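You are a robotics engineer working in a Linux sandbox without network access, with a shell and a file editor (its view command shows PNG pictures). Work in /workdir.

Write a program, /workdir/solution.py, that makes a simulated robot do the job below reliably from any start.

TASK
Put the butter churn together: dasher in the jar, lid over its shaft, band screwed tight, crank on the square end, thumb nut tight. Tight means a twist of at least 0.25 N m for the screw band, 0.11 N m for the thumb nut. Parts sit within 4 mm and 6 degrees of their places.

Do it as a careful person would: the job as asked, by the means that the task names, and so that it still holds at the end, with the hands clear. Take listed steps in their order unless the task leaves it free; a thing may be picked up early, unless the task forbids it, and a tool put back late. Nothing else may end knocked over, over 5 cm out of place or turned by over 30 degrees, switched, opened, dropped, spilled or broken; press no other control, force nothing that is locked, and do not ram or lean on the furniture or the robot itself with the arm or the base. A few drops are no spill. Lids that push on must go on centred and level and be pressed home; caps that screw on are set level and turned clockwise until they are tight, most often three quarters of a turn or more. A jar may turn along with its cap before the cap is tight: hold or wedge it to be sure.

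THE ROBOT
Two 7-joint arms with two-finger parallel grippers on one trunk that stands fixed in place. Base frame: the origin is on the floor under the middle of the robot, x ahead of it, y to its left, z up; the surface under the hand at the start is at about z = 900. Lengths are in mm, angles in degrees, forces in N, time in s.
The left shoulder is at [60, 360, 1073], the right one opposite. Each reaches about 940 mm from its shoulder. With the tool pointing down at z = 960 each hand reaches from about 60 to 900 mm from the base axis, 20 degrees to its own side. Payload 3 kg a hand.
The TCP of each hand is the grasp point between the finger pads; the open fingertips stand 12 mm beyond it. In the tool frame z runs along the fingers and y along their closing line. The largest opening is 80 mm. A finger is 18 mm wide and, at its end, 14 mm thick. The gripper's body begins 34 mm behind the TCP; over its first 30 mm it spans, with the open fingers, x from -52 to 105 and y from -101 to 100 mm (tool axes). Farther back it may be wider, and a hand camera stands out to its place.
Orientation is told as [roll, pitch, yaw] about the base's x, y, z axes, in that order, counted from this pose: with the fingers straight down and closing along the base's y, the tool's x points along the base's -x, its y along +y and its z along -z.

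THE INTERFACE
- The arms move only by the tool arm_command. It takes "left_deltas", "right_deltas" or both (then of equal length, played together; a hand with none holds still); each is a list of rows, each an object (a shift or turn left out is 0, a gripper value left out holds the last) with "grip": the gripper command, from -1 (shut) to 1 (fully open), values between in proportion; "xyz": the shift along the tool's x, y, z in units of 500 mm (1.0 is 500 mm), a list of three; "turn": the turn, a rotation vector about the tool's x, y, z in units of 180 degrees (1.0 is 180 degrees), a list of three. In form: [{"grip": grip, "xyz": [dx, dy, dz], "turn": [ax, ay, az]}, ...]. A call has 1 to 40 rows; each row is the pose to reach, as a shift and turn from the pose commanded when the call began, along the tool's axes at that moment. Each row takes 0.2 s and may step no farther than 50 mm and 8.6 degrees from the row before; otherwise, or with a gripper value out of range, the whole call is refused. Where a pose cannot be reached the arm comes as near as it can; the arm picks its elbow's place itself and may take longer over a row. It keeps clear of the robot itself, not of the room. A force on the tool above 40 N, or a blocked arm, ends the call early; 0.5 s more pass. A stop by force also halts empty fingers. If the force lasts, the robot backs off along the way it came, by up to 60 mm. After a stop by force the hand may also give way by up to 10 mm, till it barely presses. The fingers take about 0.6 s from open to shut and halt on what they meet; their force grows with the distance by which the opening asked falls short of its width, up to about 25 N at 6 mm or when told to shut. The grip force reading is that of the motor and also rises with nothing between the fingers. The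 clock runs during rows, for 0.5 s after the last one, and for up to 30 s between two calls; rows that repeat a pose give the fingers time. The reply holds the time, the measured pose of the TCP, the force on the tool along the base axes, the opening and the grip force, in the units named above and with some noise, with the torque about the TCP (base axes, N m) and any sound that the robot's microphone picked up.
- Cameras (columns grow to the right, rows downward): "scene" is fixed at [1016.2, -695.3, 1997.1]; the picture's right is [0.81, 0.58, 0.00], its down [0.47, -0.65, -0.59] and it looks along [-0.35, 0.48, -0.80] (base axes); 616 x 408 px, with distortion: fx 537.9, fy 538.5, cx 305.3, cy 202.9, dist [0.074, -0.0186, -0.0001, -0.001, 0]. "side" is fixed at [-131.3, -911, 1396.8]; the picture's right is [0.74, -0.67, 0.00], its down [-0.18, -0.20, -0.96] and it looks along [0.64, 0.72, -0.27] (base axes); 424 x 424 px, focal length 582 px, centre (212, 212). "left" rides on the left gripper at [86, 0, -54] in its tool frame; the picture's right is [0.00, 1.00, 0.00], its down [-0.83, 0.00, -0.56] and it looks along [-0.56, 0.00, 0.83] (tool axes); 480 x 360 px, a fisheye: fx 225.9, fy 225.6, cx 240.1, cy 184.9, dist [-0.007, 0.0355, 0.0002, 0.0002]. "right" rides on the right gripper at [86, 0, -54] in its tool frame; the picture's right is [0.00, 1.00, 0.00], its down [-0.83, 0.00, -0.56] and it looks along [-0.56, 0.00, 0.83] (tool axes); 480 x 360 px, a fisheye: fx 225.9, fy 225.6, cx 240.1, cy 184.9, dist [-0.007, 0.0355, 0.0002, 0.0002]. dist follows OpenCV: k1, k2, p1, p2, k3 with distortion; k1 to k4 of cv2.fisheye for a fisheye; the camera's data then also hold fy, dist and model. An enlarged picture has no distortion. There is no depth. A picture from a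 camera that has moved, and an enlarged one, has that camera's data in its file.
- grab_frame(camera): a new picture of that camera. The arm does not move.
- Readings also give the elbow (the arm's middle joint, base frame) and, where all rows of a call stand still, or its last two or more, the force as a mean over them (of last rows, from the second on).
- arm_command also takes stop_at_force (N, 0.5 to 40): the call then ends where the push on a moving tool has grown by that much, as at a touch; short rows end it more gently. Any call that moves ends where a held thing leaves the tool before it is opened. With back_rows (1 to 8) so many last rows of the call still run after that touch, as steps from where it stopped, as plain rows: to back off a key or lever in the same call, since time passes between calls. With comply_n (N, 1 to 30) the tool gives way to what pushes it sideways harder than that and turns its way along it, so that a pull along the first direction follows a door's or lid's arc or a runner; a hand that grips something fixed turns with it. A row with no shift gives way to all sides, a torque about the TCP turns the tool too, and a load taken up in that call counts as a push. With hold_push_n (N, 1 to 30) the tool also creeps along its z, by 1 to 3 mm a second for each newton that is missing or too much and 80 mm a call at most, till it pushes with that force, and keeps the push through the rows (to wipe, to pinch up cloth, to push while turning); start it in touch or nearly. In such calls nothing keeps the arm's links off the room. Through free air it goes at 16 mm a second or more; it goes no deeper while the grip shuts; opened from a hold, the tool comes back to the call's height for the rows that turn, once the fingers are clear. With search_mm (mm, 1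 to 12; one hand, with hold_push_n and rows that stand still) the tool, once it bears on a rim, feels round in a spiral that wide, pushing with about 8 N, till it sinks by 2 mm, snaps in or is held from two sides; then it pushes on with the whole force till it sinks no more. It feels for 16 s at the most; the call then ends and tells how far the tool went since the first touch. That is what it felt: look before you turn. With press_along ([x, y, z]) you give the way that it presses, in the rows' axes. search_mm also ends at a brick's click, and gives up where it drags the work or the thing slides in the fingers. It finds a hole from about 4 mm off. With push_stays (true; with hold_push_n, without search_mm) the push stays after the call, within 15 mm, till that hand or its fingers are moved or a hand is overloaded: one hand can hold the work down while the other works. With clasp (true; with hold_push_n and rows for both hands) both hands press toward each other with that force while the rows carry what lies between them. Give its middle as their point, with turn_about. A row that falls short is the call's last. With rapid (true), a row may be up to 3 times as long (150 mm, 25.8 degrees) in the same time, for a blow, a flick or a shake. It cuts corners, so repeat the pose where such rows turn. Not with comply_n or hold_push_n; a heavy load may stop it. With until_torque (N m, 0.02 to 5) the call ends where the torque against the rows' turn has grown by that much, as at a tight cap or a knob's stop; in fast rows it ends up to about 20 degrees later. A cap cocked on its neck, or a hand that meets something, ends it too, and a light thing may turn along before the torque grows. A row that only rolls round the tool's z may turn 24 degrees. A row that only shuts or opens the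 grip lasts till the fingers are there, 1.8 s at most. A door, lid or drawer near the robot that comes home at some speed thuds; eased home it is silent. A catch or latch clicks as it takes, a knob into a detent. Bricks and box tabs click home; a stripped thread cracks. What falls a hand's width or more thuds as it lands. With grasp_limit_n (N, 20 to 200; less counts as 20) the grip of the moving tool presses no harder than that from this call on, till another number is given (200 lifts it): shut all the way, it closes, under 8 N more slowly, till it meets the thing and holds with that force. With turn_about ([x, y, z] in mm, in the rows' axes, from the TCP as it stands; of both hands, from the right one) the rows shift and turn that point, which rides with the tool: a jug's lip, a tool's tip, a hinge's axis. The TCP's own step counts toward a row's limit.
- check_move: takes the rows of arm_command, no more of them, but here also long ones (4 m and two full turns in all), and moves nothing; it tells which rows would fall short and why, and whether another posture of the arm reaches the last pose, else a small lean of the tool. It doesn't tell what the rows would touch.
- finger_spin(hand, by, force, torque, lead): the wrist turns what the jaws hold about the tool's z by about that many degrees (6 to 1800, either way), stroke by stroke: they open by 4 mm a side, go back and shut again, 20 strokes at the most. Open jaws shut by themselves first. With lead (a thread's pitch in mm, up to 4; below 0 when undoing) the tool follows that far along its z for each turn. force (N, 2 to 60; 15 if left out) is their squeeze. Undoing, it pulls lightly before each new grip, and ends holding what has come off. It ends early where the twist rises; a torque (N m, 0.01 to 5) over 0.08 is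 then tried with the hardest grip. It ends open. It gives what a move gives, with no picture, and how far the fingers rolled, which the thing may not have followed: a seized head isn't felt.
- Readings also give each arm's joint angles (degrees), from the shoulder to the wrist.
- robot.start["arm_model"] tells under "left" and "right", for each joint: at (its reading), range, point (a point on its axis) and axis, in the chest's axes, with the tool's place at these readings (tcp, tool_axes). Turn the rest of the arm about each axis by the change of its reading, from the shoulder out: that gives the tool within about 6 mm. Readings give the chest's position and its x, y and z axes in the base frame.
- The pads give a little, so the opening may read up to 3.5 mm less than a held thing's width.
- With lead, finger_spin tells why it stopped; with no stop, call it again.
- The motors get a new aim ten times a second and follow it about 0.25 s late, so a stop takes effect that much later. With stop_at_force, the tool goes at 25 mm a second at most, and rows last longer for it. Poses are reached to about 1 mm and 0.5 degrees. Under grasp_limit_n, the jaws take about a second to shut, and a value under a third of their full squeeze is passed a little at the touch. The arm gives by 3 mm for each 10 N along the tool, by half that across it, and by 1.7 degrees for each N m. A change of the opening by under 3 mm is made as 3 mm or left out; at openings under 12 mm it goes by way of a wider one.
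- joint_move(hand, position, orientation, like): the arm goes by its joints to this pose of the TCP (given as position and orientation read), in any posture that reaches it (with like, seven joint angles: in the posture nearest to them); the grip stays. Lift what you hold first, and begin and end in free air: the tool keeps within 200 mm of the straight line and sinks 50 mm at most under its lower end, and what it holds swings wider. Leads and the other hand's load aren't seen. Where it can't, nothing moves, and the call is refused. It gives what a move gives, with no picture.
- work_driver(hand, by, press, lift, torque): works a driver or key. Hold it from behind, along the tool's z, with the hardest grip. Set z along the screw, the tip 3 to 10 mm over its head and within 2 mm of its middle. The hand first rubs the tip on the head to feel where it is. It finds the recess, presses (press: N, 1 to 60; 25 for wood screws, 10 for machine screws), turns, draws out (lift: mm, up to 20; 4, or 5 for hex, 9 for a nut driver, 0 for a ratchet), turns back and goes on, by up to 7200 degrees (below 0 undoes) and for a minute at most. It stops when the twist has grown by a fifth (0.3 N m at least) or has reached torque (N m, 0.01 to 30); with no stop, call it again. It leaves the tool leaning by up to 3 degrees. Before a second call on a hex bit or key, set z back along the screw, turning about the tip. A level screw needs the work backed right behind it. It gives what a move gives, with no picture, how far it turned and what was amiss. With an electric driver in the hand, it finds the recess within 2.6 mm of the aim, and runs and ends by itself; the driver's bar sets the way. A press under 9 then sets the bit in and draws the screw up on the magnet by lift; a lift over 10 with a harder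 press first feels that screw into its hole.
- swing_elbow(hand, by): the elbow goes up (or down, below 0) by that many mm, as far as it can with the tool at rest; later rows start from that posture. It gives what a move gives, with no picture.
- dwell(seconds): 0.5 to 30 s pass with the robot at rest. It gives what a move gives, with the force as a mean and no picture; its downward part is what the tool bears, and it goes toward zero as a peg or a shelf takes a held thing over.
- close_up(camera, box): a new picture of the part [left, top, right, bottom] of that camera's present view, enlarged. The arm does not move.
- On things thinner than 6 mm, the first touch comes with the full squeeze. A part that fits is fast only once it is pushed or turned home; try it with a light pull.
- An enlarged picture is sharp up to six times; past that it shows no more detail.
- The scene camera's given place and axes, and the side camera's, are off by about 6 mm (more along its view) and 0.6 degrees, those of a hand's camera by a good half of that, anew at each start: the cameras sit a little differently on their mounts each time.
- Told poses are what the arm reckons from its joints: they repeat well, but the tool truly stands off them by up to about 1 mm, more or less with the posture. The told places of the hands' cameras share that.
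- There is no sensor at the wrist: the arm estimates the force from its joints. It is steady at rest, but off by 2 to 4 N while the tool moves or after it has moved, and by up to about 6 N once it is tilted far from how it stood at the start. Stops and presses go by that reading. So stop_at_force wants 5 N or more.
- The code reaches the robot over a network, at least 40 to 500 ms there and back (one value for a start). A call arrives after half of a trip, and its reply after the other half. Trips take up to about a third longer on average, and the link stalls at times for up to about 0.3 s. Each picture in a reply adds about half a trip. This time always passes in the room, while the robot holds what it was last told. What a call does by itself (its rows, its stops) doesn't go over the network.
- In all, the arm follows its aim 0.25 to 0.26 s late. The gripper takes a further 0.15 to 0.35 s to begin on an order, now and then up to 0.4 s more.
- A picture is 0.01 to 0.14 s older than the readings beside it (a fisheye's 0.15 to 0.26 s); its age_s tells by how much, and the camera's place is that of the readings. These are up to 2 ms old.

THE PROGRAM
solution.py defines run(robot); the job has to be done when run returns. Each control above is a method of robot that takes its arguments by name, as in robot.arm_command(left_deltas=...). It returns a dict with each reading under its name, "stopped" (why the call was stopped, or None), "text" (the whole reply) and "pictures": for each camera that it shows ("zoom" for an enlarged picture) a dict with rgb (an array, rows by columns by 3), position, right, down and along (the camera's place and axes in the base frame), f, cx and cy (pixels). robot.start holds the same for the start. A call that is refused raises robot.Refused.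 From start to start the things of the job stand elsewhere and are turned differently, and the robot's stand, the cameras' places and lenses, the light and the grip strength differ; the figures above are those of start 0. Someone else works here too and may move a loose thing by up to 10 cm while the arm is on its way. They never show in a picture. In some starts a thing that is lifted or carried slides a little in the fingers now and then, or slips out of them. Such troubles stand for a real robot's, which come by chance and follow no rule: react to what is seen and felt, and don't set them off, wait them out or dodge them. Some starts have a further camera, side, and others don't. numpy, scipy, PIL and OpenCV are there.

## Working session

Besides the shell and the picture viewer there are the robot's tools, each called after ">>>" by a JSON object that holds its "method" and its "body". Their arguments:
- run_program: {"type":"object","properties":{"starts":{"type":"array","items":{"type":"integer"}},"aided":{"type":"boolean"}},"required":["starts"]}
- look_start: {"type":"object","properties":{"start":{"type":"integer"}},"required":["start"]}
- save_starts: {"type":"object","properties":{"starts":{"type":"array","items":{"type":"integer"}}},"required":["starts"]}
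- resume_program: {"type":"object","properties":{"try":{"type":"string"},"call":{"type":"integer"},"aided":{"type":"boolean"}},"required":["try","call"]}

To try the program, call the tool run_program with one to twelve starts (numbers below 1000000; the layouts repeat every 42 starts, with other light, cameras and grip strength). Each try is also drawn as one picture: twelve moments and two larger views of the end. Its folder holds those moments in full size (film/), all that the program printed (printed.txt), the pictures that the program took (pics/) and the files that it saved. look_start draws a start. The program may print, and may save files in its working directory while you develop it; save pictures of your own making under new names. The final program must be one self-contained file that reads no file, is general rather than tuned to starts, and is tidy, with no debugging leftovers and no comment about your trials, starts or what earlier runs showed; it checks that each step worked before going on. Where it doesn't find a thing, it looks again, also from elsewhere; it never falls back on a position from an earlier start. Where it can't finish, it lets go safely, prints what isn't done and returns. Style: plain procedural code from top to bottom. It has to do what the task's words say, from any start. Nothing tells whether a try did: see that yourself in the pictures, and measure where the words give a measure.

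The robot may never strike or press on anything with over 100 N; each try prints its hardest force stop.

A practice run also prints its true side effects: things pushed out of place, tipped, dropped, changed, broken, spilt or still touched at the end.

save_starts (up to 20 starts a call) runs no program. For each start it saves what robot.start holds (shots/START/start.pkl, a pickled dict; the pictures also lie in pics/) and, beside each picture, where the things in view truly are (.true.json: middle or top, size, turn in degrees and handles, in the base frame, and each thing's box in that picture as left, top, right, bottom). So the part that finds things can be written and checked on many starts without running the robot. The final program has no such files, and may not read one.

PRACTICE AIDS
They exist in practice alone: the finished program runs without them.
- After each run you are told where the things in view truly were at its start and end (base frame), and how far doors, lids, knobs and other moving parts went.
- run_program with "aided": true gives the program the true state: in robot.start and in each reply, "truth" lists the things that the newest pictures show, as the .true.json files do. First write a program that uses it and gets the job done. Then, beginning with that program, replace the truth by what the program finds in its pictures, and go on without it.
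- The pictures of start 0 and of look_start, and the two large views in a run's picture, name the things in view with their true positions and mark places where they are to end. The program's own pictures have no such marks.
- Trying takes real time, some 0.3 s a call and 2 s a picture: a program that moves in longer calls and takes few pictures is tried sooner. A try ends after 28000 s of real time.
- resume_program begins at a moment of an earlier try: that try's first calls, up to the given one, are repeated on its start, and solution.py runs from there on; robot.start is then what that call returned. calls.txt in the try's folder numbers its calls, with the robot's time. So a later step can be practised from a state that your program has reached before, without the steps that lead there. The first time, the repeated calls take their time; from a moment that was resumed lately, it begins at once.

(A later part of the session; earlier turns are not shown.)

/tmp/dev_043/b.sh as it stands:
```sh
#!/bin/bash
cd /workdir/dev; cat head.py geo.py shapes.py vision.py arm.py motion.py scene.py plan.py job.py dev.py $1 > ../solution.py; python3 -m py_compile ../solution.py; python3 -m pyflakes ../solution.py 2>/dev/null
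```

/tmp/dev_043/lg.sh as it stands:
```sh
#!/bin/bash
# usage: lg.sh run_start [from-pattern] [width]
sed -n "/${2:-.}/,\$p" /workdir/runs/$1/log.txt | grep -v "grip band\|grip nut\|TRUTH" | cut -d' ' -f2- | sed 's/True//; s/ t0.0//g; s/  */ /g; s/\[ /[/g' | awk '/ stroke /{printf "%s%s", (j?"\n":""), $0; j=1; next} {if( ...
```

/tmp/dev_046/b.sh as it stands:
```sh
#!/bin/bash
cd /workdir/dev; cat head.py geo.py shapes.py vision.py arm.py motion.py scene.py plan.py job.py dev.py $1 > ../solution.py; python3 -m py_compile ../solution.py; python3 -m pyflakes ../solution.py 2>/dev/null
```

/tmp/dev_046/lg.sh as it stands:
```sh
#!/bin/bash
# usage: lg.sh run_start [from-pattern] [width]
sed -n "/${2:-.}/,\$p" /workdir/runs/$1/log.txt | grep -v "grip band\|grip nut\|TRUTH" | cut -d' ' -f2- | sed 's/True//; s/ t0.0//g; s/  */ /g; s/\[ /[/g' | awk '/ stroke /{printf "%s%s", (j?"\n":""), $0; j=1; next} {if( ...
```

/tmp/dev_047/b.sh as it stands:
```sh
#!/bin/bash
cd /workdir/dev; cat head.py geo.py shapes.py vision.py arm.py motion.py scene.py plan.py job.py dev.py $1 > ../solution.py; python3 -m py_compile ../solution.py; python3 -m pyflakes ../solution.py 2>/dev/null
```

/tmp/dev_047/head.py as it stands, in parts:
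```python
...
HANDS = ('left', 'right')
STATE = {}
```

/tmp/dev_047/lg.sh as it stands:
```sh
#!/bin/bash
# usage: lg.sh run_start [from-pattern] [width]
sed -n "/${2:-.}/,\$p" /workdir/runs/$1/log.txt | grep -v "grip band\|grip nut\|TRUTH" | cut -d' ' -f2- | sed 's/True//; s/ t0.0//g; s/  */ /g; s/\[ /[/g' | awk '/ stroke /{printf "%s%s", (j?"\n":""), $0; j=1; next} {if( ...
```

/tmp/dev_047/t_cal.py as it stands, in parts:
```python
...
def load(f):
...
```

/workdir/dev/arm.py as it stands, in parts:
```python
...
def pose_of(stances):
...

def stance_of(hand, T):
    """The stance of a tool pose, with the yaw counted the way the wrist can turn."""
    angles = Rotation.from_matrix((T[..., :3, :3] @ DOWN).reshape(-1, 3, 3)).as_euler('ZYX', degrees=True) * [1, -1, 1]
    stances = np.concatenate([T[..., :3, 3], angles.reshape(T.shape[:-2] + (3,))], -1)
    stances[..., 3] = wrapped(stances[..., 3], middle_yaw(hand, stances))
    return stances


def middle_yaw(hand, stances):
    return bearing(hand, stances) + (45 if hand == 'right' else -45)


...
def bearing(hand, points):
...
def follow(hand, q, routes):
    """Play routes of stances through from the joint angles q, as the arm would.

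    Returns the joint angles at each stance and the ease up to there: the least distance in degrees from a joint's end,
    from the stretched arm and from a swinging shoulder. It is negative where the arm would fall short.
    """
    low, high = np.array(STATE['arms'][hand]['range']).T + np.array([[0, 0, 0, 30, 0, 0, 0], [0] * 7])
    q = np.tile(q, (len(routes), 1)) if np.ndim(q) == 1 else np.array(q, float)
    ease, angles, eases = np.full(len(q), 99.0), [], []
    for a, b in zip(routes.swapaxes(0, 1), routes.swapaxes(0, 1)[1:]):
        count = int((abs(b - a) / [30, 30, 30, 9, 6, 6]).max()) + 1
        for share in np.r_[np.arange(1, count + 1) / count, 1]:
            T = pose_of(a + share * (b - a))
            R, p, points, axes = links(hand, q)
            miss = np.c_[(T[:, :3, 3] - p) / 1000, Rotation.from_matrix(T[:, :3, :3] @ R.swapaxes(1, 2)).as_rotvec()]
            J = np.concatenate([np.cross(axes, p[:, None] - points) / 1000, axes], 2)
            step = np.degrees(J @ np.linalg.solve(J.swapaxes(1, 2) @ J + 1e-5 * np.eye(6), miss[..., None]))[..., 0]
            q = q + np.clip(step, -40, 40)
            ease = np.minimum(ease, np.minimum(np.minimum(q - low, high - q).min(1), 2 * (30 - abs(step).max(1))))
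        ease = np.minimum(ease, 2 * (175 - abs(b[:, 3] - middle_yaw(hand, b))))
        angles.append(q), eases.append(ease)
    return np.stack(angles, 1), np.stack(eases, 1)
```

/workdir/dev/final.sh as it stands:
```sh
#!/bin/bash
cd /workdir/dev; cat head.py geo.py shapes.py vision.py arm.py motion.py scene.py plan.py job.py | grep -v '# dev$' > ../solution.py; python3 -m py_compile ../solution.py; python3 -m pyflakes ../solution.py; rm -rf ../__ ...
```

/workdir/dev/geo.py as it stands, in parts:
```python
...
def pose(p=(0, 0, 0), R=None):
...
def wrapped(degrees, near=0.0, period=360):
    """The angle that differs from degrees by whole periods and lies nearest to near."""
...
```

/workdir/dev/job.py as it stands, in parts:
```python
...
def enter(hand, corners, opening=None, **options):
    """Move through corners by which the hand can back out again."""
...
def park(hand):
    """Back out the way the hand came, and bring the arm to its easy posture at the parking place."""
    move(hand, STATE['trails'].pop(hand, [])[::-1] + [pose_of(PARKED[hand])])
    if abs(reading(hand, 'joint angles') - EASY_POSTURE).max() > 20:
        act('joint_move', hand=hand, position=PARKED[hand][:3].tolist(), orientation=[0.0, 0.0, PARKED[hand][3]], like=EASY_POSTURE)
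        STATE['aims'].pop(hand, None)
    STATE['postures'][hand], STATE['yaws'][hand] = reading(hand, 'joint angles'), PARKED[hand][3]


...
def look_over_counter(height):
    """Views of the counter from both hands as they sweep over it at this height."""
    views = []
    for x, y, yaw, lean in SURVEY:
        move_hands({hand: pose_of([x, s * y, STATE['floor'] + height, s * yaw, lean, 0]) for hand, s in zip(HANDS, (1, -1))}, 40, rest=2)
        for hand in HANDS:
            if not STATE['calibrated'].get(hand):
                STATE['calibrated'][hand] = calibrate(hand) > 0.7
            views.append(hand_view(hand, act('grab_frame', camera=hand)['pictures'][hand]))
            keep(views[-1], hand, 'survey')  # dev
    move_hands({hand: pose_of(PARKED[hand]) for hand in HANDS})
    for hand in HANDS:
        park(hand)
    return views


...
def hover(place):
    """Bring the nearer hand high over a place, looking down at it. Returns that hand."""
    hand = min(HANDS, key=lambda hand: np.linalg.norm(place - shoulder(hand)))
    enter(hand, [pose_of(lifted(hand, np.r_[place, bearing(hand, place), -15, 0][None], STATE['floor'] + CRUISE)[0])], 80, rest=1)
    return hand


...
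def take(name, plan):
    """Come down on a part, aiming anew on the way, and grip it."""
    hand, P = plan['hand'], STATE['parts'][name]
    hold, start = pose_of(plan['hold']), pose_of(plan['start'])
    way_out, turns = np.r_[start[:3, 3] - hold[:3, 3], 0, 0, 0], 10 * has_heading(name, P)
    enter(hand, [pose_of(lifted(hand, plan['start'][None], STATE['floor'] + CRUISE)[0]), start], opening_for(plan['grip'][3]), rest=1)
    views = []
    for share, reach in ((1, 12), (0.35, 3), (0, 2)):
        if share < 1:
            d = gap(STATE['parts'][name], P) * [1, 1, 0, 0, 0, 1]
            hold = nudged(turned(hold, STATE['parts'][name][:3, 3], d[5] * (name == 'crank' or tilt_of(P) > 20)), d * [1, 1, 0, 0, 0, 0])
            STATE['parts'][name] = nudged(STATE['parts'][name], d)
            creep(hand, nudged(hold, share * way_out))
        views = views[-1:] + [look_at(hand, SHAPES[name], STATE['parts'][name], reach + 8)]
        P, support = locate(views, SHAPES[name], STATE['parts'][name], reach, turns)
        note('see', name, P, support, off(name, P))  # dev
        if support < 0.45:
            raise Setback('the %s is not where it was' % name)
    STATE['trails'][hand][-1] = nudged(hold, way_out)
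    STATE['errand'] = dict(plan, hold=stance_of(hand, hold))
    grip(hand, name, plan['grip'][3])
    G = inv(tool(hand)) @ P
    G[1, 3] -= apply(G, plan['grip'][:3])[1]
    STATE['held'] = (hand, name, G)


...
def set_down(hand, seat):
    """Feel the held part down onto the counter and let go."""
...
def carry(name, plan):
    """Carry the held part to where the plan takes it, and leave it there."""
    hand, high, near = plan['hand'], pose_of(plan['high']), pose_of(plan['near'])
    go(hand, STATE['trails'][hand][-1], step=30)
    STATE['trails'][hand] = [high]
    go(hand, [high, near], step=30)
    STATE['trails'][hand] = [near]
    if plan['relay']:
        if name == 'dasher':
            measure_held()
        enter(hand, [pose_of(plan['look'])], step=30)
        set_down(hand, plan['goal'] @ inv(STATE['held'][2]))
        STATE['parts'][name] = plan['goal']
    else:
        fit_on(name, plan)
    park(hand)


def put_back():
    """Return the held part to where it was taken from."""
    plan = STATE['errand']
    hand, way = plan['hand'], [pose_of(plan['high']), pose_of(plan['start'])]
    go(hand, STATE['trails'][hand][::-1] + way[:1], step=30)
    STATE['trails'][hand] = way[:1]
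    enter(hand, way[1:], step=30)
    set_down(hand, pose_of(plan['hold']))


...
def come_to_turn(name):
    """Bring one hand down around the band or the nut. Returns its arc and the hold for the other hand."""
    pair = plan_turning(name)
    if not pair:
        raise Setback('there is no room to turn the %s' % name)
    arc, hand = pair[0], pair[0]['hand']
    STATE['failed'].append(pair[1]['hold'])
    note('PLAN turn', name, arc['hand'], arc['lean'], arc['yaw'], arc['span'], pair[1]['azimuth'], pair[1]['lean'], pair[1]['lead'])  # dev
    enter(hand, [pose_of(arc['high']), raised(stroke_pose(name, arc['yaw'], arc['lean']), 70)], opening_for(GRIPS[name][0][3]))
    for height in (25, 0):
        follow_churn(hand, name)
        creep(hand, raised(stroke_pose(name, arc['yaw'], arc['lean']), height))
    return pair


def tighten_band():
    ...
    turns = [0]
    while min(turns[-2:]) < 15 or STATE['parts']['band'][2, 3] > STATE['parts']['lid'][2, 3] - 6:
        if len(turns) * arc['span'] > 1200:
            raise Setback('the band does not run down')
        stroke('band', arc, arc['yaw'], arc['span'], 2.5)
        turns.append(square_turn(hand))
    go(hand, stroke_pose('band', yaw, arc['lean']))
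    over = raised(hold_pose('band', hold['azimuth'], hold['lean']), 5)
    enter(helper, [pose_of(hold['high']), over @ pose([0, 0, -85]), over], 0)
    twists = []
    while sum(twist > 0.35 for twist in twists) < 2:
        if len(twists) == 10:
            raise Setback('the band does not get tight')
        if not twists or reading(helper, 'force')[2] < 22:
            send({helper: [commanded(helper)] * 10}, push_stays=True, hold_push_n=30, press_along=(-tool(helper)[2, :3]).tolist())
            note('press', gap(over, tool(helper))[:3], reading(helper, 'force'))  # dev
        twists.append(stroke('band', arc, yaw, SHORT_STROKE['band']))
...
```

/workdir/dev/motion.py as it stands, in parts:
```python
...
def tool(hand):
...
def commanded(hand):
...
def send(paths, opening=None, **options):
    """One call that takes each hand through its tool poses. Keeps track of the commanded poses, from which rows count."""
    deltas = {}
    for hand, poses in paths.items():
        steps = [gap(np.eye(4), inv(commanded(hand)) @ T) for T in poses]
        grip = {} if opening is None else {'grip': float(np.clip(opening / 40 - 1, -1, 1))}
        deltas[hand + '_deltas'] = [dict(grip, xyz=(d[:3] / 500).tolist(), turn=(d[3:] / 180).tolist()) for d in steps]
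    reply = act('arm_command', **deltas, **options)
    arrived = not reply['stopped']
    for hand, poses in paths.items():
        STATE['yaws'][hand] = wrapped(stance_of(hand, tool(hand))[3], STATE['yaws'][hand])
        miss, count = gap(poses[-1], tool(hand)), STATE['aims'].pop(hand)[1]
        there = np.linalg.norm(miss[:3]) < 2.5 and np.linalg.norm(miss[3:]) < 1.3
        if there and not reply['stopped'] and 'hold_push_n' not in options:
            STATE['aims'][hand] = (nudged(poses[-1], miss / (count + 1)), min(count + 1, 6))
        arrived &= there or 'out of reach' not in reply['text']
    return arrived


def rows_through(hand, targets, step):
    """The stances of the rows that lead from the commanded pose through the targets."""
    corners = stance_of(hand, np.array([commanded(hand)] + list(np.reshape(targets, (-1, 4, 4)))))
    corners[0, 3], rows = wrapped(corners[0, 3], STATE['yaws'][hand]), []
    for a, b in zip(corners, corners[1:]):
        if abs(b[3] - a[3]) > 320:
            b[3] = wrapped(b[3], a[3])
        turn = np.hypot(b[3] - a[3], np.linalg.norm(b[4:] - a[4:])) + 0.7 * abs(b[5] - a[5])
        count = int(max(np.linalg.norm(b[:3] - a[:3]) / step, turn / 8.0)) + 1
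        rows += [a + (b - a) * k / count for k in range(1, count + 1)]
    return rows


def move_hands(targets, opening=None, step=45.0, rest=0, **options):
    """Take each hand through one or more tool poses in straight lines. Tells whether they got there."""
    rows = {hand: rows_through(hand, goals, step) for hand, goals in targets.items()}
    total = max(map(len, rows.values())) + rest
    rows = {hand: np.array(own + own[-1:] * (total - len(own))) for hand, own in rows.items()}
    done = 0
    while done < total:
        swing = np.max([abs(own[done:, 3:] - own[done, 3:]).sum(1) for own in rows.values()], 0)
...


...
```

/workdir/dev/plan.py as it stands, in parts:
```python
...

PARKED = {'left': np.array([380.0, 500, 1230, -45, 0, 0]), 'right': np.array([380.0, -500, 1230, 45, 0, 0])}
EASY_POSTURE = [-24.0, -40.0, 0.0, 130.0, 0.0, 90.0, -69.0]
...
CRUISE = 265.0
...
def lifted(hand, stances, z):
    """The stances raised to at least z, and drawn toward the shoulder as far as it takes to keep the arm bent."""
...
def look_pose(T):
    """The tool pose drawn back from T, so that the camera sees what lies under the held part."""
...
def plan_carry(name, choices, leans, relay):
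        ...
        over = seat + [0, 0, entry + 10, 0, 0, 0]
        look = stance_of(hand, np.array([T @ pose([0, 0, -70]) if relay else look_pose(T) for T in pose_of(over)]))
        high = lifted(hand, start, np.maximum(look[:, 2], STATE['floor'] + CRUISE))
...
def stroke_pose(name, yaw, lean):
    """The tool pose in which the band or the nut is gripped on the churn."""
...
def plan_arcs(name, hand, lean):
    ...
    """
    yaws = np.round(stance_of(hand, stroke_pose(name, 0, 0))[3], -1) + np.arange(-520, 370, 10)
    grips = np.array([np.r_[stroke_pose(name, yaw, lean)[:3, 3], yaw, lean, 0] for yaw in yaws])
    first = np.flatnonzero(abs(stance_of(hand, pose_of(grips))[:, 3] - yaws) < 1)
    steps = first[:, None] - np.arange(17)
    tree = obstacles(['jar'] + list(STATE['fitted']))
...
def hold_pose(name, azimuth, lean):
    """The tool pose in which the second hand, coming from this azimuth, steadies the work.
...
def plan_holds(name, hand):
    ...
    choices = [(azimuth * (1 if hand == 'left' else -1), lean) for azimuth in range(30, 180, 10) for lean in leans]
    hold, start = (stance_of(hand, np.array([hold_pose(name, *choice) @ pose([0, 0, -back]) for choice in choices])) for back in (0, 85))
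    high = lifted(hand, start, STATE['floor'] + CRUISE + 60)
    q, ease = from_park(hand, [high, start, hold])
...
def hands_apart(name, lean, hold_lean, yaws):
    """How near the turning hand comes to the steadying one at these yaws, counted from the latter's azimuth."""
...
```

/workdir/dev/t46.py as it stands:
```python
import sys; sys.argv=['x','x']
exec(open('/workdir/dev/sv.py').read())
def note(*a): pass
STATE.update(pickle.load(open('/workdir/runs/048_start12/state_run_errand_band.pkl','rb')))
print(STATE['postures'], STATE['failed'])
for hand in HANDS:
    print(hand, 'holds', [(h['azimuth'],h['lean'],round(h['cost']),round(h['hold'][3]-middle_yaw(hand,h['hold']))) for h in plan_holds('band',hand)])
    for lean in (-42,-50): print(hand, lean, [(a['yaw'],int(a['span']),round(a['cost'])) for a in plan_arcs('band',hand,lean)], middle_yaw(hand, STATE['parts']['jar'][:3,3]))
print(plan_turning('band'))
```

```bash
cd /workdir/dev; python3 - <<'E'
def sub(f, a, b, n=1):
    s=open(f).read(); assert s.count(a)>=1, (f,a); assert n!=1 or s.count(a)==1,(f,a,s.count(a)); open(f,'w').write(s.replace(a,b))
sub('arm.py', '''        ease = np.minimum(ease, 2 * (175 - abs(b[:, 3] - middle_yaw(hand, b))))
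''', '')
sub('arm.py', '''    stances[..., 3] = wrapped(stances[..., 3], middle_yaw(hand, stances))
    return stances


def middle_yaw(hand, stances):
    return bearing(hand, stances) + (45 if hand == 'right' else -45)
''', '''    stances[..., 3] = wrapped(stances[..., 3], middle_yaw(hand, stances) if near is None else near)
    return stances


def middle_yaw(hand, points):
    """The yaw from which the wrist can turn about as far to either side."""
    return bearing(hand, points) + (45 if hand == 'right' else -45)
''')
sub('arm.py', '''def stance_of(hand, T):
    """The stance of a tool pose, with the yaw counted the way the wrist can turn."""''', '''def stance_of(hand, T, near=None):
    """The stance of a tool pose, with the yaw within half a turn of near, or else of the wrist's middle."""''')
s=open('motion.py').read()
a=s.index('def rows_through'); b=s.index('def move_hands')
s=s[:a]+'''def rows_through(hand, targets, step):
    """The stances of the rows that lead from the commanded pose through the targets.

    A target is a stance, whose yaw tells which way round the hand turns, or a tool pose, which it reaches the short way.
    """
    a, rows = stance_of(hand, commanded(hand), STATE['yaws'][hand]), []
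    for target in targets if isinstance(targets, list) else [targets]:
        b = target if target.ndim == 1 else stance_of(hand, target, a[3])
        turn = np.hypot(b[3] - a[3], np.linalg.norm(b[4:] - a[4:])) + 0.7 * abs(b[5] - a[5])
        count = int(max(np.linalg.norm(b[:3] - a[:3]) / step, turn / 8.0)) + 1
        a, rows = b, rows + [a + (b - a) * k / count for k in range(1, count + 1)]
    return rows


'''+s[b:]
open('motion.py','w').write(s)
sub('motion.py', "STATE['yaws'][hand] = wrapped(stance_of(hand, tool(hand))[3], STATE['yaws'][hand])", "STATE['yaws'][hand] = stance_of(hand, tool(hand), STATE['yaws'][hand])[3]")
sub('motion.py', "Take each hand through one or more tool poses in straight lines.", "Take each hand through one or more targets in straight lines.")
sub('plan.py', "else look_pose(T) for T in pose_of(over)]))", "else look_pose(T) for T in pose_of(over)]), seat[:, 3])")
sub('plan.py', '''    hold, start = (stance_of(hand, np.array([hold_pose(name, *choice) @ pose([0, 0, -back]) for choice in choices])) for back in (0, 85))
''', '''    hold = stance_of(hand, np.array([hold_pose(name, *choice) for choice in choices]))
    start = stance_of(hand, pose_of(hold) @ pose([0, 0, -85]), hold[:, 3])
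''')
sub('plan.py', '''    yaws = np.round(stance_of(hand, stroke_pose(name, 0, 0))[3], -1) + np.arange(-520, 370, 10)
''', '''    yaws = np.round(middle_yaw(hand, STATE['parts'][name][:3, 3]), -1) + np.arange(-360, 201, 10)
''')
sub('plan.py', '''    first = np.flatnonzero(abs(stance_of(hand, pose_of(grips))[:, 3] - yaws) < 1)
''', '''    first = np.arange(16, len(yaws))
''')
sub('job.py', "[::-1] + [pose_of(PARKED[hand])])", "[::-1] + [PARKED[hand]])")
sub('job.py', "{hand: pose_of([x, s * y, STATE['floor'] + height, s * yaw, lean, 0]) for", "{hand: np.array([x, s * y, STATE['floor'] + height, s * yaw, lean, 0]) for")
sub('job.py', "move_hands({hand: pose_of(PARKED[hand]) for hand in HANDS})", "move_hands(PARKED)")
sub('job.py', "[pose_of(lifted(hand, np.r_[place, bearing(hand, place), -15, 0][None], STATE['floor'] + CRUISE)[0])]", "[lifted(hand, np.r_[place, bearing(hand, place), -15, 0][None], STATE['floor'] + CRUISE)[0]]")
sub('job.py', "[pose_of(lifted(hand, plan['start'][None], STATE['floor'] + CRUISE)[0]), start]", "[lifted(hand, plan['start'][None], STATE['floor'] + CRUISE)[0], start]")
sub('job.py', "plan['hand'], pose_of(plan['high']), pose_of(plan['near'])", "plan['hand'], plan['high'], plan['near']")
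sub('job.py', "enter(hand, [pose_of(plan['look'])], step=30)", "enter(hand, [plan['look']], step=30)")
sub('job.py', "[pose_of(plan['high']), pose_of(plan['start'])]", "[plan['high'], plan['start']]")
sub('job.py', "STATE['errand'] = dict(plan, hold=stance_of(hand, hold))", "STATE['errand'] = dict(plan, hold=hold)")
sub('job.py', "set_down(hand, pose_of(plan['hold']))", "set_down(hand, plan['hold'])")
sub('job.py', "[pose_of(arc['high']), raised", "[arc['high'], raised")
sub('job.py', "[pose_of(hold['high']), ", "[hold['high'], ", 2)
sub('plan.py', "np.array([380.0, 500, 1230, -45, 0, 0])", "np.array([380.0, 500, 1230, -45, 0, 0])")
E
grep -n "pose_of" job.py; python3 t46.py | cut -c1-400; python3 - <<'E'
import re,glob,json
rows={}
for f in glob.glob('/workdir/shots/*/pics/*scene*.true.json')+glob.glob('/workdir/shots/*/*scene*.true.json'):
    pass
import os
print(os.listdir('/workdir/shots')[:50])
E
grep -h "c30 v18 survey" /workdir/runs/04[468]_*/log.txt | sed 's/.*jar //' | sort -n | tr '\n' ';'
```

```text
218:    hold, start = pose_of(plan['hold']), pose_of(plan['start'])
{'left': array([-26.8, -37.4,   2.2, 130.2,   1.3,  86.9, -70. ]), 'right': array([-26.4, -37.5,   1.8, 130.5,   1.5,  87.3, -69.8])} []
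left holds [(80, 82, 2, -32), (90, 82, 1, -22), (90, -82, 6, 158), (100, 82, 0, -12), (100, -82, 4, 167), (110, 82, 0, -2), (110, -82, 3, 177), (120, 82, 0, 8), (130, 82, 1, 18), (140, 82, 2, 28), (170, -82, 8, -122)]
left -42 [(np.float64(-190.0), 40, 76), (np.float64(-180.0), 50, 60), (np.float64(-170.0), 60, 50), (np.float64(-160.0), 60, 49), (np.float64(-150.0), 60, 49), (np.float64(-140.0), 60, 49), (np.float64(-130.0), 60, 50), (np.float64(-120.0), 120, 30), (np.float64(110.0), 40, 105)] -67.96543322183157
left -50 [(np.float64(-200.0), 40, 91), (np.float64(-190.0), 50, 68), (np.float64(-180.0), 60, 57), (np.float64(-170.0), 60, 49), (np.float64(-160.0), 60, 49), (np.float64(-150.0), 60, 49), (np.float64(-140.0), 60, 49), (np.float64(-130.0), 60, 49), (np.float64(-120.0), 120, 29), (np.float64(110.0), 40, 77), (np.float64(120.0), 50, 76)] -67.96543322183157
right holds [(-80, 82, 3, 24), (-80, -82, 17, -156), (-90, 82, 5, 14), (-90, -82, 8, -166), (-100, 82, 1, 4), (-100, -82, 4, -176), (-110, 82, 0, -6), (-120, 82, 0, -16), (-130, 82, 1, -26), (-140, 82, 9, -36), (-160, -82, 7, 123), (-170, 82, 27, -66), (-170, -82, 6, 113)]
right -42 [(np.float64(180.0), 40, 85), (np.float64(190.0), 50, 70), (np.float64(200.0), 50, 59), (np.float64(210.0), 60, 50), (np.float64(220.0), 60, 49), (np.float64(230.0), 60, 53)] 76.09234371878483
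right -50 [(np.float64(180.0), 40, 78), (np.float64(190.0), 50, 63), (np.float64(200.0), 60, 54), (np.float64(210.0), 60, 49), (np.float64(220.0), 60, 49), (np.float64(230.0), 60, 53)] 76.09234371878483
({'hand': 'left', 'lean': -50, 'yaw': np.float64(120.0), 'span': np.int64(50), 'cost': np.float64(75.97438155129029), 'high': array([ 760.03,   64.77, 1166.  ,  120.  ,  -50.  ,    0.  ])}, {'hand': 'right', 'azimuth': -110, 'lean': 82, 'hold': array([ 766.49,   56.91, 1115.09,   70.  ,   82.  ,    0.  ]), 'high': array([ 737.71,  -22.18, 1226.  ,   70.  ,   82.  ,    0.  ]), 'cost': np.float64(0.
['3', '23', '8', '5', '17', '26', '27', '21', '9', '2', '11', '25', '13', '6', '14', '19', '29', '24', '7', '0', '22', '20', '10', '18', '15', '12', '16', '4', '1', '28']
509,197 0.45;538,13 0.35;539,13 0.34;555,68 0.41;574,3 0.39;583,159 0.38;586,279 0.43;586,279 0.44;593,46 0.38;610,13 0.44;611,155 0.43;622,142 0.44;637,-122 0.36;646,-34 0.39;650,1 0.45;664,-98 0.39;673,8 0.38;695,54 0.42;709,-19 0.41;710,82 0.50;711,1 0.40;718,-54 0.40;734,-99 0.41;752,45 0.45;755,25 0.41;762,63 0.44;762,63 0.45;763,-71 0.38;
```

```bash
cd /workdir/dev; cat > t47.py <<'E'
import sys; sys.argv=['x','x']
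exec(open('/workdir/dev/sv.py').read())
def note(*a): pass
STATE.update(pickle.load(open('/workdir/runs/048_start12/state_run_errand_band.pkl','rb')))
for lean in (-42,-50):
  for hl in (82,-82):
    print(lean,hl,[(l,round(hands_apart('band',lean,hl,[l]))) for l in range(120,245,10)])
for hand,yaws in (('left',range(-180,-300,-10)),('left',range(140,50,-10)),('right',range(200,290,10)),('right',range(-140,-60,10))):
    grips=np.array([np.r_[stroke_pose('band', y, -45)[:3, 3], y, -45, 0] for y in yaws])
    over=grips[:1]+[0,0,70,0,0,0]; high=lifted(hand,over,1166)
    q,e=follow(hand,STATE['postures'][hand],np.concatenate([PARKED[hand][None],high,over,grips])[None])
    for y,a,b in zip(yaws,q[0,2:],e[0,2:]): print(hand,y,a.round(),round(b))
E
python3 t47.py; grep -h "PLAN turn band" /workdir/runs/04[468]_*/log.txt | cut -d' ' -f7- | sort | tr '\n' ';'; grep -h "PLAN turn" /workdir/runs/044_start12/log.txt
```

```text
-42 82 [(120, 3), (130, 1), (140, 3), (150, 3), (160, 3), (170, 3), (180, 6), (190, 4), (200, 5), (210, 2), (220, 4), (230, 1), (240, 3)]
-42 -82 [(120, 3), (130, 1), (140, 4), (150, 3), (160, 6), (170, 6), (180, 6), (190, 5), (200, 6), (210, 3), (220, 4), (230, 1), (240, 3)]
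-50 82 [(120, 3), (130, 2), (140, 5), (150, 4), (160, 8), (170, 9), (180, 11), (190, 10), (200, 10), (210, 4), (220, 5), (230, 2), (240, 3)]
-50 -82 [(120, 3), (130, 2), (140, 5), (150, 4), (160, 10), (170, 10), (180, 11), (190, 9), (200, 8), (210, 4), (220, 5), (230, 2), (240, 3)]
left -180 [   1.   27.   25.   98.  -65.   27. -108.] 45
left -190 [  -4.   27.   28.  100.  -62.   20. -120.] 45
left -200 [ -11.   29.   35.  101.  -56.   14. -136.] 43
left -210 [ -20.   34.   45.  102.  -50.   12. -154.] 41
left -220 [ -28.   41.   56.  101.  -45.   15. -172.] 37
left -230 [ -34.   49.   66.  100.  -43.   21. -188.] 21
left -240 [ -37.   57.   73.   97.  -41.   28. -202.] 6
left -250 [ -38.   63.   78.   93.  -38.   37. -215.] -6
left -260 [ -36.   68.   81.   87.  -36.   47. -227.] -18
left -270 [ -33.   71.   83.   79.  -33.   58. -237.] -29
left -280 [ -29.   73.   84.   70.  -32.   69. -247.] -38
left -290 [ -21.   75.   84.   56.  -30.   82. -257.] -48
left 140 [ -4.  27.  31. 104.  11.   9. 148.] -33
left 130 [-14.  31.  42. 102.  14.  15. 134.] -33
left 120 [-20.  34.  48.  99.  14.  23. 123.] -33
left 110 [-23.  38.  52.  94.  13.  32. 115.] -33
left 100 [-24.  43.  54.  89.  11.  42. 108.] -33
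left 90 [-23.  47.  54.  81.   8.  53. 102.] -33
left 80 [-20.  52.  54.  71.   5.  65.  96.] -33
left 70 [-15.  58.  54.  57.   2.  78.  91.] -33
left 60 [ -0.  70.  51.  25.  -3. 100.  85.] -33
right 200 [   7.   38.   30.   85.  -58.   24. -129.] 44
right 210 [   0.   41.   37.   86.  -54.   20. -145.] 44
right 220 [  -7.   45.   46.   86.  -49.   19. -162.] 42
right 230 [ -13.   51.   56.   85.  -45.   22. -179.] 30
right 240 [ -17.   57.   64.   83.  -41.   28. -195.] 14
right 250 [ -18.   63.   70.   79.  -39.   36. -209.] 0
right 260 [ -17.   68.   75.   73.  -36.   45. -222.] -13
right 270 [ -14.   71.   78.   65.  -33.   56. -234.] -25
right 280 [  -8.   74.   79.   51.  -31.   69. -245.] -36
right -140 [ 15.  35.  19.  90.  -6.  12. 171.] -52
right -130 [  4.  38.  32.  88.  -3.  16. 156.] -52
right -120 [ -3.  43.  42.  86.  -1.  22. 142.] -52
right -110 [ -7.  47.  48.  81.  -1.  30. 131.] -52
right -100 [ -8.  52.  52.  75.  -1.  40. 122.] -52
right -90 [ -7.  56.  54.  66.  -2.  52. 113.] -52
right -80 [ -3.  62.  55.  53.  -4.  65. 106.] -52
right -70 [12. 71. 46. 22.  1. 87. 97.] -52
left -42 20.00 140 -160 -82 180;left -42 80.00 140 -120 82 200;left -42 90.00 40 -130 82 200;left -50 100.00 50 -110 82 190;left -50 110.00 120 -110 82 190;left -50 110.00 40 -100 82 190;left -50 110.00 40 -110 82 195;left -50 110.00 60 -110 82 190;left -50 80.00 140 -110 82 190;left -50 80.00 140 -110 82 190;left -50 80.00 140 -110 82 190;left -50 80.00 140 -110 82 190;left -50 80.00 140 -110 82 190;left -50 80.00 60 -110 82 190;left -50 90.00 60 -110 82 190;right -50 -10.00 120 110 82 190;right -50 -20.00 120 90 82 190;right -50 -20.00 130 110 82 190;right -50 -30.00 120 110 82 190;right -50 -50.00 60 110 82 190;right -50 -50.00 60 110 82 190;right -50 -60.00 60 110 82 190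;right -50 -60.00 60 110 82 190;right -50 -60.00 60 110 82 190;right -50 -70.00 60 100 82 190;right -50 -70.00 60 100 82 190;right -50 -80.00 40 90 82 190;273 c154 v70 PLAN turn band left -50 110.00 40 -110 82 195
549 c309 v107 PLAN turn nut left 26 40.00 140 -80 75 28
```

```bash
cd /workdir/dev; ./b.sh; ./lg.sh 048_start29 "PLAN turn band" 170 | grep -v "held\|see \|CHECK" | head -90; for s in 24 26 27 20 17; do echo == $s; grep -E " open " ../runs/048_start$s/log.txt | awk '{printf "%s ",$6}'; echo; done
```

```text
c159 v73 PLAN turn band left -50 100.00 50 -110 82 190
c163 v74 follow band (694.9 54.5 1041.5 y-0.6) 0.91
c165 v75 follow band (694.5 54.2 1041.3 y-0.6) 0.91
c167 v76 follow band (694.2 54.1 1041.6 y-0.6) 0.93
c167 v76 pointer (695.1 54.5 906.2 y36.4) {0.1 0.5 -1.0 y-4 t0}
c170 v76 stroke 50 [2.32 -0.38 -1.34 -50.13] [-0.1 3.1 -0.4] -0.14 rel 136 jar -1 68.00 [-1.6 0. 1.2] o-0.15 d0.01 | (694.0 54.8 1040.9 y-0.6) 0.94
c173 v77 pointer (694.9 55.2 906.0 y32.3) {-0.1 0.2 -1.3 y-4 t0}
c176 v77 stroke 50 [1.9 -0.87 -0.79 -49.73] [1.5 1.7 0.8] -0.21 rel 87 jar -2 68.20 [-0.2 0. 1.1] o-0.20 d-0.01 | (693.3 55.0 1040.6 y-0.6) 0.94
c179 v78 pointer (694.2 55.4 905.9 y31.8) {0.2 0.4 -1.3 y-3 t0}
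c182 v78 stroke 50 [1.38 -0.41 -1.21 -50.1 ] [0.3 1. 1.1] -0.30 rel 40 jar -5 68.00 [-1. 0.1 2.4] o-0.37 d0.07 | (691.7 54.4 1039.6 y-0.6) 0.92
c185 v79 pointer (692.7 54.7 905.8 y28.7) {-0.3 -0.3 -1.5 y-3 t0}
c188 v79 stroke 50 [2.66 -0.24 -1.42 -50.08] [2. 1.4 -3.9] -0.20 rel 353 jar -7 67.90 [-1.6 0.5 1. ] o-0.27 d0.07 | (692.0 54.9 1039.4 y-0.6) 0.94
c191 v80 pointer (692.9 55.3 905.9 y27.0) {-0.1 0.3 -1.4 y-3 t0}
c194 v80 stroke 50 [1.53 -0.21 -0.52 -50. ] [2.9 0.8 -1.6] -0.35 rel 304 jar -8 67.90 [-1.4 -1. 2. ] o-0.25 d-0.10 | (691.1 55.1 1038.8 y-0.6) 0.93
c197 v81 pointer (692.0 55.3 905.8 y26.4) {0.0 0.3 -1.5 y-3 t0}
c200 v81 stroke 50 [1.7 -0.46 -1.22 -49.93] [2.5 3.1 -1.9] -0.10 rel 262 jar -16 68.00 [-1.3 -0.6 0.3] o-0.30 d0.20 | (690.6 54.9 1038.2 y-0.6) 0.93
c203 v82 pointer (691.6 54.9 905.9 y21.1) {0.6 -0.1 -1.3 y-1 t0}
c206 v82 stroke 50 [2.08 -0.61 -1.02 -50.25] [3.6 3.8 0.9] -0.25 rel 217 jar -22 68.20 [-0.7 0. 0.9] o-0.24 d-0.01 | (690.8 55.3 1037.9 y-0.6) 0.93
c209 v83 pointer (691.7 55.3 906.1 y14.7) {-0.3 0.3 -1.2 y-0 t0}
c212 v83 stroke 50 [2.03 -1. -0.73 -49.75] [3.6 2.5 -3.9] -0.33 rel 174 jar -28 68.00 [-0.8 -0.6 1.2] o-0.22 d-0.11 | (690.8 55.5 1037.5 y-0.6) 0.93
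c215 v84 pointer (691.7 55.2 906.2 y6.8) {-0.3 0.2 -1.1 y-2 t0}
c218 v84 stroke 50 [1.9 -0.1 -0.02 -49.88] [4.5 2.1 0.6] -0.39 rel 129 jar -33 67.50 [-1.3 -0.2 1.2] o-0.36 d-0.03 | (690.6 56.1 1037.1 y-0.6) 0.93
c221 v85 pointer (691.7 55.9 906.2 y2.4) {-0.3 -0.1 -1.0 y-3 t0}
c224 v85 stroke 50 [2.23 -0.13 -0.23 -50.05] [3.6 2. 0. ] -0.40 rel 88 jar -43 68.00 [-0.6 -0.8 -0.1] o-0.32 d-0.08 | (691.4 57.8 1036.5 y-0.6) 0.94
c227 v86 pointer (692.4 57.6 906.0 y-10.2) {0.4 0.6 -1.2 y-4 t0}
c230 v86 stroke 50 [2.13 0.21 -0.83 -50. ] [2.7 3. 0.7] -0.23 rel 87 jar -92 68.20 [0.1 -1.9 2.3] o-0.21 d-0.02 | (690.5 57.9 1036.7 y-0.6) 0.92
c233 v87 pointer (691.1 57.0 906.1 y31.2) {0.1 0.0 -1.1 y86 t0}
c236 v87 stroke 50 [2.25 -0.02 -1.17 -49.88] [2.3 4.4 0.8] -0.17 rel 88 jar -140 67.70 [0.6 -2.8 1.5] o-0.18 d0.01 | (690.2 58.9 1036.4 y-0.6) 0.92
c239 v88 pointer (690.1 58.0 906.1 y-10.6) {0.1 0.0 -1.1 y92 t0}
c244 v88 press [-0.45 0.55 -4.72] [-2.2 -0.7 29.7]
c247 v88 stroke 12 [0.81 0.25 -0.37 -10.95] [4.2 3. 0.6] 0.36 rel 83 jar -146 67.70 [-2.4 0.8 29.9] o-0.41 d0.77
c252 v88 stroke 12 [1.21 0.45 -0.07 -11.25] [2.7 3.4 1.3] 0.15 rel 82 jar -149 67.70 [-2.2 0. 29.7] o-0.34 d0.49 | (687.5 62.4 1036.1 y-0.6) 0.92
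c256 v89 pointer (686.6 62.1 905.9 y-16.8) {0.6 0.1 -1.4 y92 t0}
c258 v89 PLAN crank left relay 57 [702. -80. 932. -140. -42.] [647. 258. 932. -181. -42.] [11. 12.]
c266 v92 grip crank 15.80 30.10
c271 v92 lower -2.20 [-0.6 0.1 0.2] 15.80
c275 v92 PLAN crank left 4 [704. 248. 916. -20. -0.] [687. 62. 1093. -117. -0.] [30. 29.]
c283 v95 grip crank 18.50 29.70
c294 v100 lower -0.00 [0.9 -0.4 0.2] 18.50
c299 v102 seated crank (687.0 61.2 1079.6 y70.9 t3.3) 0.82 over 0.3 {0.4 -1.1 1.0 y-0 t7}
c301 v102 PLAN nut right 30 [744. -162. 917. 20. 30.] [685. 61. 1116. -1. 30.] [28. 32.]
c320 v110 lower 0.20 [0.5 -1.5 2.3] 19.40
c325 v112 seated nut (687.2 62.4 1099.9 y-20.6 t0.1) 0.78 over -0.0 {0.2 -0.6 0.9 y-141 t1}
c326 v112 PLAN turn nut left 0 -60.00 160 -110 75 23
c329 v113 follow nut (687.9 62.4 1099.1 y-20.6) 0.90
c331 v114 follow nut (688.0 62.0 1098.9 y-20.6) 0.93
c335 v116 follow nut (687.7 62.2 1099.1 y-20.6) 0.82
c335 v116 pointer (686.7 62.0 1079.1 y67.9 t6.3) 0.83 {-0.2 -0.8 -1.0 y-2 t7}
c338 v116 stroke 160 [0.07 -0.28 -0.43 -159.9 ] [-1.3 0. -0.5] -0.23 rel 264 crank 56 20.20 [-1.9 1.5 1.7] o-0.25 d0.02 | (687.0 61.4 1098.1 y-20.6) 0.80
c343 v118 pointer (686.5 61.9 1079.2 y54.0 t5.7) 0.83 {0.3 -0.4 -0.5 y-2 t7}
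c346 v118 stroke 160 [0.07 0.47 -0.21 -159.9 ] [1.2 1. 0.8] -0.19 rel 109 crank 53 18.90 [-2.3 -0.1 1.3] o-0.21 d0.02 | (687.3 61.7 1097.9 y-20.6) 0.76
c351 v120 pointer (686.7 62.4 1079.6 y50.0 t5.9) 0.80 {0.0 0.1 -0.2 y-3 t7}
c354 v120 stroke 160 [-0.04 0.11 -0.32 -159.7 ] [1.3 0.2 1. ] -0.23 rel 310 crank 52 20.20 [-1.5 -0.6 0.7] o-0.23 d0.00 | (687.8 61.0 1096.9 y-20.6) 0.76
c359 v122 pointer (686.5 62.0 1079.8 y49.1 t5.8) 0.81 {-0.9 -0.6 0.1 y-3 t7}
c362 v122 stroke 160 [-0.39 0.46 0.05 -159.7 ] [0.4 0.9 -0.5] -0.17 rel 155 crank 51 18.90 [-1.1 -0.6 0.3] o-0.20 d0.03 | (687.7 61.8 1097.1 y-20.6) 0.81
c367 v124 pointer (686.7 62.6 1079.7 y49.1 t5.7) 0.80 {-0.7 -0.1 0.0 y-3 t7}
c370 v124 stroke 160 [-0.16 0.01 -0.18 -160.1 ] [0.1 -0.6 1.1] -0.27 rel 358 crank 49 20.20 [-1.4 -1.1 0.3] o-0.27 d0.00 | (687.7 61.2 1096.1 y-20.6) 0.69
c375 v126 pointer (687.9 60.8 1080.2 y49.4 t6.0) 0.87 {-0.1 -1.0 0.2 y0 t7}
c378 v126 stroke 160 [-0.19 0.24 -0.22 -160. ] [0.2 1.6 -0.5] -0.27 rel 207 crank 45 18.90 [-1.4 0.2 -0.3] o-0.24 d-0.03 | (686.7 60.8 1096.1 y-20.6) 0.77
c383 v128 pointer (686.8 60.2 1080.1 y45.3 t6.3) 0.87 {0.5 -1.0 0.0 y0 t7}
c386 v128 stroke 160 [0.26 0.5 -0.19 -159.9 ] [0.7 1.4 2.3] -0.29 rel 49 crank 43 20.20 [-1.5 0. 0.5] o-0.29 d0.00 | (687.4 61.2 1096.2 y-20.6) 0.78
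c391 v130 pointer (686.5 62.2 1079.9 y40.9 t5.6) 0.77 {0.1 0.7 0.2 y-2 t7}
c394 v130 stroke 160 [-0.28 0.17 -0.56 -159.9 ] [1.6 0.1 -0.3] -0.19 rel 253 crank 45 18.90 [-1.6 -0.9 1.2] o-0.19 d0.00 | (687.5 61.2 1095.7 y-20.6) 0.82
c399 v132 pointer (687.7 60.5 1080.3 y45.2 t6.1) 0.86 {0.3 -0.6 0.3 y0 t7}
c402 v132 stroke 160 [0.02 0.64 -0.1 -159.8 ] [0.7 1.3 0.3] -0.24 rel 95 crank 43 20.20 [-0.9 -0.8 0.9] o-0.23 d-0.01 | (688.0 60.9 1095.2 y-20.6) 0.81
c407 v134 pointer (686.7 62.3 1080.1 y40.4 t5.6) 0.78 {-0.6 0.7 0.5 y-3 t7}
c410 v134 stroke 160 [-0.24 0.37 -0.35 -160.1 ] [0.1 0.4 -0.1] -0.25 rel 300 crank 41 18.90 [0. 0.4 0.3] o-0.28 d0.03 | (688.0 61.1 1094.7 y-20.6) 0.76
c415 v136 pointer (688.0 60.8 1080.3 y41.6 t5.5) 0.86 {0.5 -0.6 -0.4 y1 t6}
c418 v136 stroke 160 [0.32 0.23 0. -159.8 ] [-0.8 1.6 -0.3] -0.23 rel 142 crank 39 20.20 [-0.2 0.6 0.4] o-0.24 d0.01 | (688.0 61.4 1094.5 y-20.6) 0.80
c423 v138 pointer (687.6 61.3 1080.2 y38.8 t4.0) 0.85 {0.8 -0.6 0.3 y-0 t4}
c426 v138 stroke 160 [-0.35 0.19 -0.24 -159.7 ] [1.1 -1. -0.5] -0.22 rel 346 crank 42 18.90 [-1. -1. 1.3] o-0.28 d0.06 | (688.1 61.1 1094.1 y-20.6) 0.82
c431 v140 pointer (686.9 62.7 1080.0 y39.2 t2.7) 0.77 {-0.9 -0.1 -0.0 y-2 t3}
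c434 v140 stroke 160 [0.13 -0.62 -0.25 -160. ] [-0.9 1.2 1.5] -0.26 rel 187 crank 40 20.20 [-1.8 -1. 0.3] o-0.26 d0.00 | (687.9 60.8 1093.4 y-20.6) 0.80
c439 v142 pointer (687.8 61.2 1079.9 y40.0 t1.0) 0.86 {-0.1 -1.1 0.4 y0 t1}
c442 v142 stroke 160 [0.36 -0.02 -0.11 -159.7 ] [1.1 1.4 0.2] -0.17 rel 64 crank 10 18.90 [-1.7 -1.5 1.2] o-0.15 d-0.02 | (687.1 61.1 1093.5 y-20.6) 0.80
c447 v144 pointer (687.2 61.5 1079.7 y8.8 t0.5) 0.91 {-0.0 -0.5 -0.2 y1 t0}
c450 v144 stroke 160 [-0.01 -0.01 -0.58 -160.2 ] [1.2 1.6 0.2] -0.24 rel 54 crank -142 20.20 [0.5 -1.3 0.4] o-0.24 d0.00 | (688.1 60.6 1093.2 y-20.6) 0.79
c455 v146 pointer (688.3 60.9 1079.8 y-142.4 t0.5) 0.88 {0.8 -0.9 -0.2 y-0 t0}
c458 v146 stroke 160 [0.52 -0.16 0.31 -159.9 ] [1. 0.3 -0.7] -0.25 rel 51 crank 66 18.90 [-0.4 -0.9 -1.9] o-0.23 d-0.02 | (688.9 60.6 1093.6 y-20.6) 0.83
c463 v148 pointer (688.9 60.7 1079.7 y66.0 t0.3) 0.87 {-0.1 -0.6 -0.2 y0 t0}
c466 v148 stroke 160 [0.27 -0.13 0.09 -160. ] [0.8 0.7 1.3] -0.20 rel 51 crank -93 20.20 [-1.4 -1.1 -0.4] o-0.19 d-0.01 | (689.0 60.2 1093.3 y-20.6) 0.79
c471 v150 pointer (689.0 60.3 1079.7 y-92.9 t0.5) 0.80 {0.5 -0.8 -0.2 y0 t0}
c474 v150 stroke 17 [0.64 -0.02 0.21 -17. ] [0.5 1.4 0.4] -0.09 rel 50 crank -106 18.90 [-1.5 -1.1 1.4] o-0.07 d-0.02 | (689.4 60.1 1093.4 y-20.6) 0.77
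c479 v152 pointer (689.8 60.3 1079.5 y-106.2 t0.2) 0.87 {1.1 -0.8 -0.5 y-0 t0}
c487 v152 stroke 45 [0.15 0.28 0.03 -44.9 ] [1.9 -0.9 -1.2] -0.15 rel 10 crank -111 19.40 [-4. 2.2 0.9] o-0.23 d0.08
c493 v152 stroke 45 [0.55 -0.02 0.23 -44.7 ] [1.4 0.2 -0.8] -0.09 rel 328 crank -113 19.60 [-5. 2.6 0.3] o-0.22 d0.13
c499 v152 stroke 45 [0.35 0.28 0.33 -45.1 ] [0.6 0.6 0.4] -0.26 rel 314 crank -109 18.90 [-2.9 0.1 1.8] o-0.27 d0.01
c505 v152 stroke 45 [-0.55 -0.22 0.23 -45.1 ] [1.3 0.9 -0.6] -0.16 rel 313 crank -109 18.90 [-2.7 2.1 1.3] o-0.15 d-0.01
c511 v152 stroke 11 [0.85 0.68 -0.07 -10.4 ] [3.6 1. 0.3] 0.00 rel 312 crank -115 18.90 [-7.5 3.8 2.3] o-0.27 d0.27
c517 v152 stroke 11 [0.55 0.38 -0.17 -10.7 ] [3.5 -0.2 0.1] -0.15 rel 308 crank -114 18.90 [-4.6 2.9 0.9] o-0.36 d0.21 | (689.4 60.3 1093.5 y-20.6) 0.81
== 24
0.20 0.13 0.11 -0.06 0.60 0.55 0.02 0.00 0.02 0.01 -0.03 0.03 0.04 0.00 0.00 0.00 0.00 -0.06 0.00 0.01 0.04 0.05 0.18 0.03 0.04 0.19 0.41 
== 26
0.01 0.04 0.06 -0.10 -0.14 -0.05 0.47 0.66 0.00 -0.03 0.05 -0.01 -0.03 0.00 0.01 0.03 0.00 -0.01 -0.01 -0.01 -0.01 0.02 0.00 0.00 0.02 0.08 0.11 -0.07 -0.01 0.13 0.16 0.18 0.27 
== 27
0.00 -0.10 0.20 0.01 0.01 0.09 -0.02 -0.02 0.02 -0.02 0.09 0.13 -0.04 -0.33 0.53 0.74 0.02 0.00 -0.06 -0.04 0.00 0.00 -0.07 0.06 0.06 0.01 0.08 -0.03 0.00 -0.07 -0.05 0.02 -0.02 0.09 0.08 0.10 0.21 0.36 
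== 20
0.16 -0.09 0.14 -0.12 -0.08 0.46 0.48 0.00 0.00 -0.06 0.00 -0.01 0.00 -0.08 0.01 -0.02 0.01 0.08 0.01 0.06 0.00 -0.01 0.01 0.05 0.12 0.05 0.00 0.24 0.44 
== 17
0.12 0.11 -0.08 -0.16 0.55 0.51 0.00 0.00 0.01 -0.01 0.00 0.02 -0.01 0.01 0.01 0.10 0.02 0.02 0.00 -0.02 0.00 0.00 0.09 0.18 0.00 -0.03 0.15 0.17 -0.01 0.36 0.21 
```

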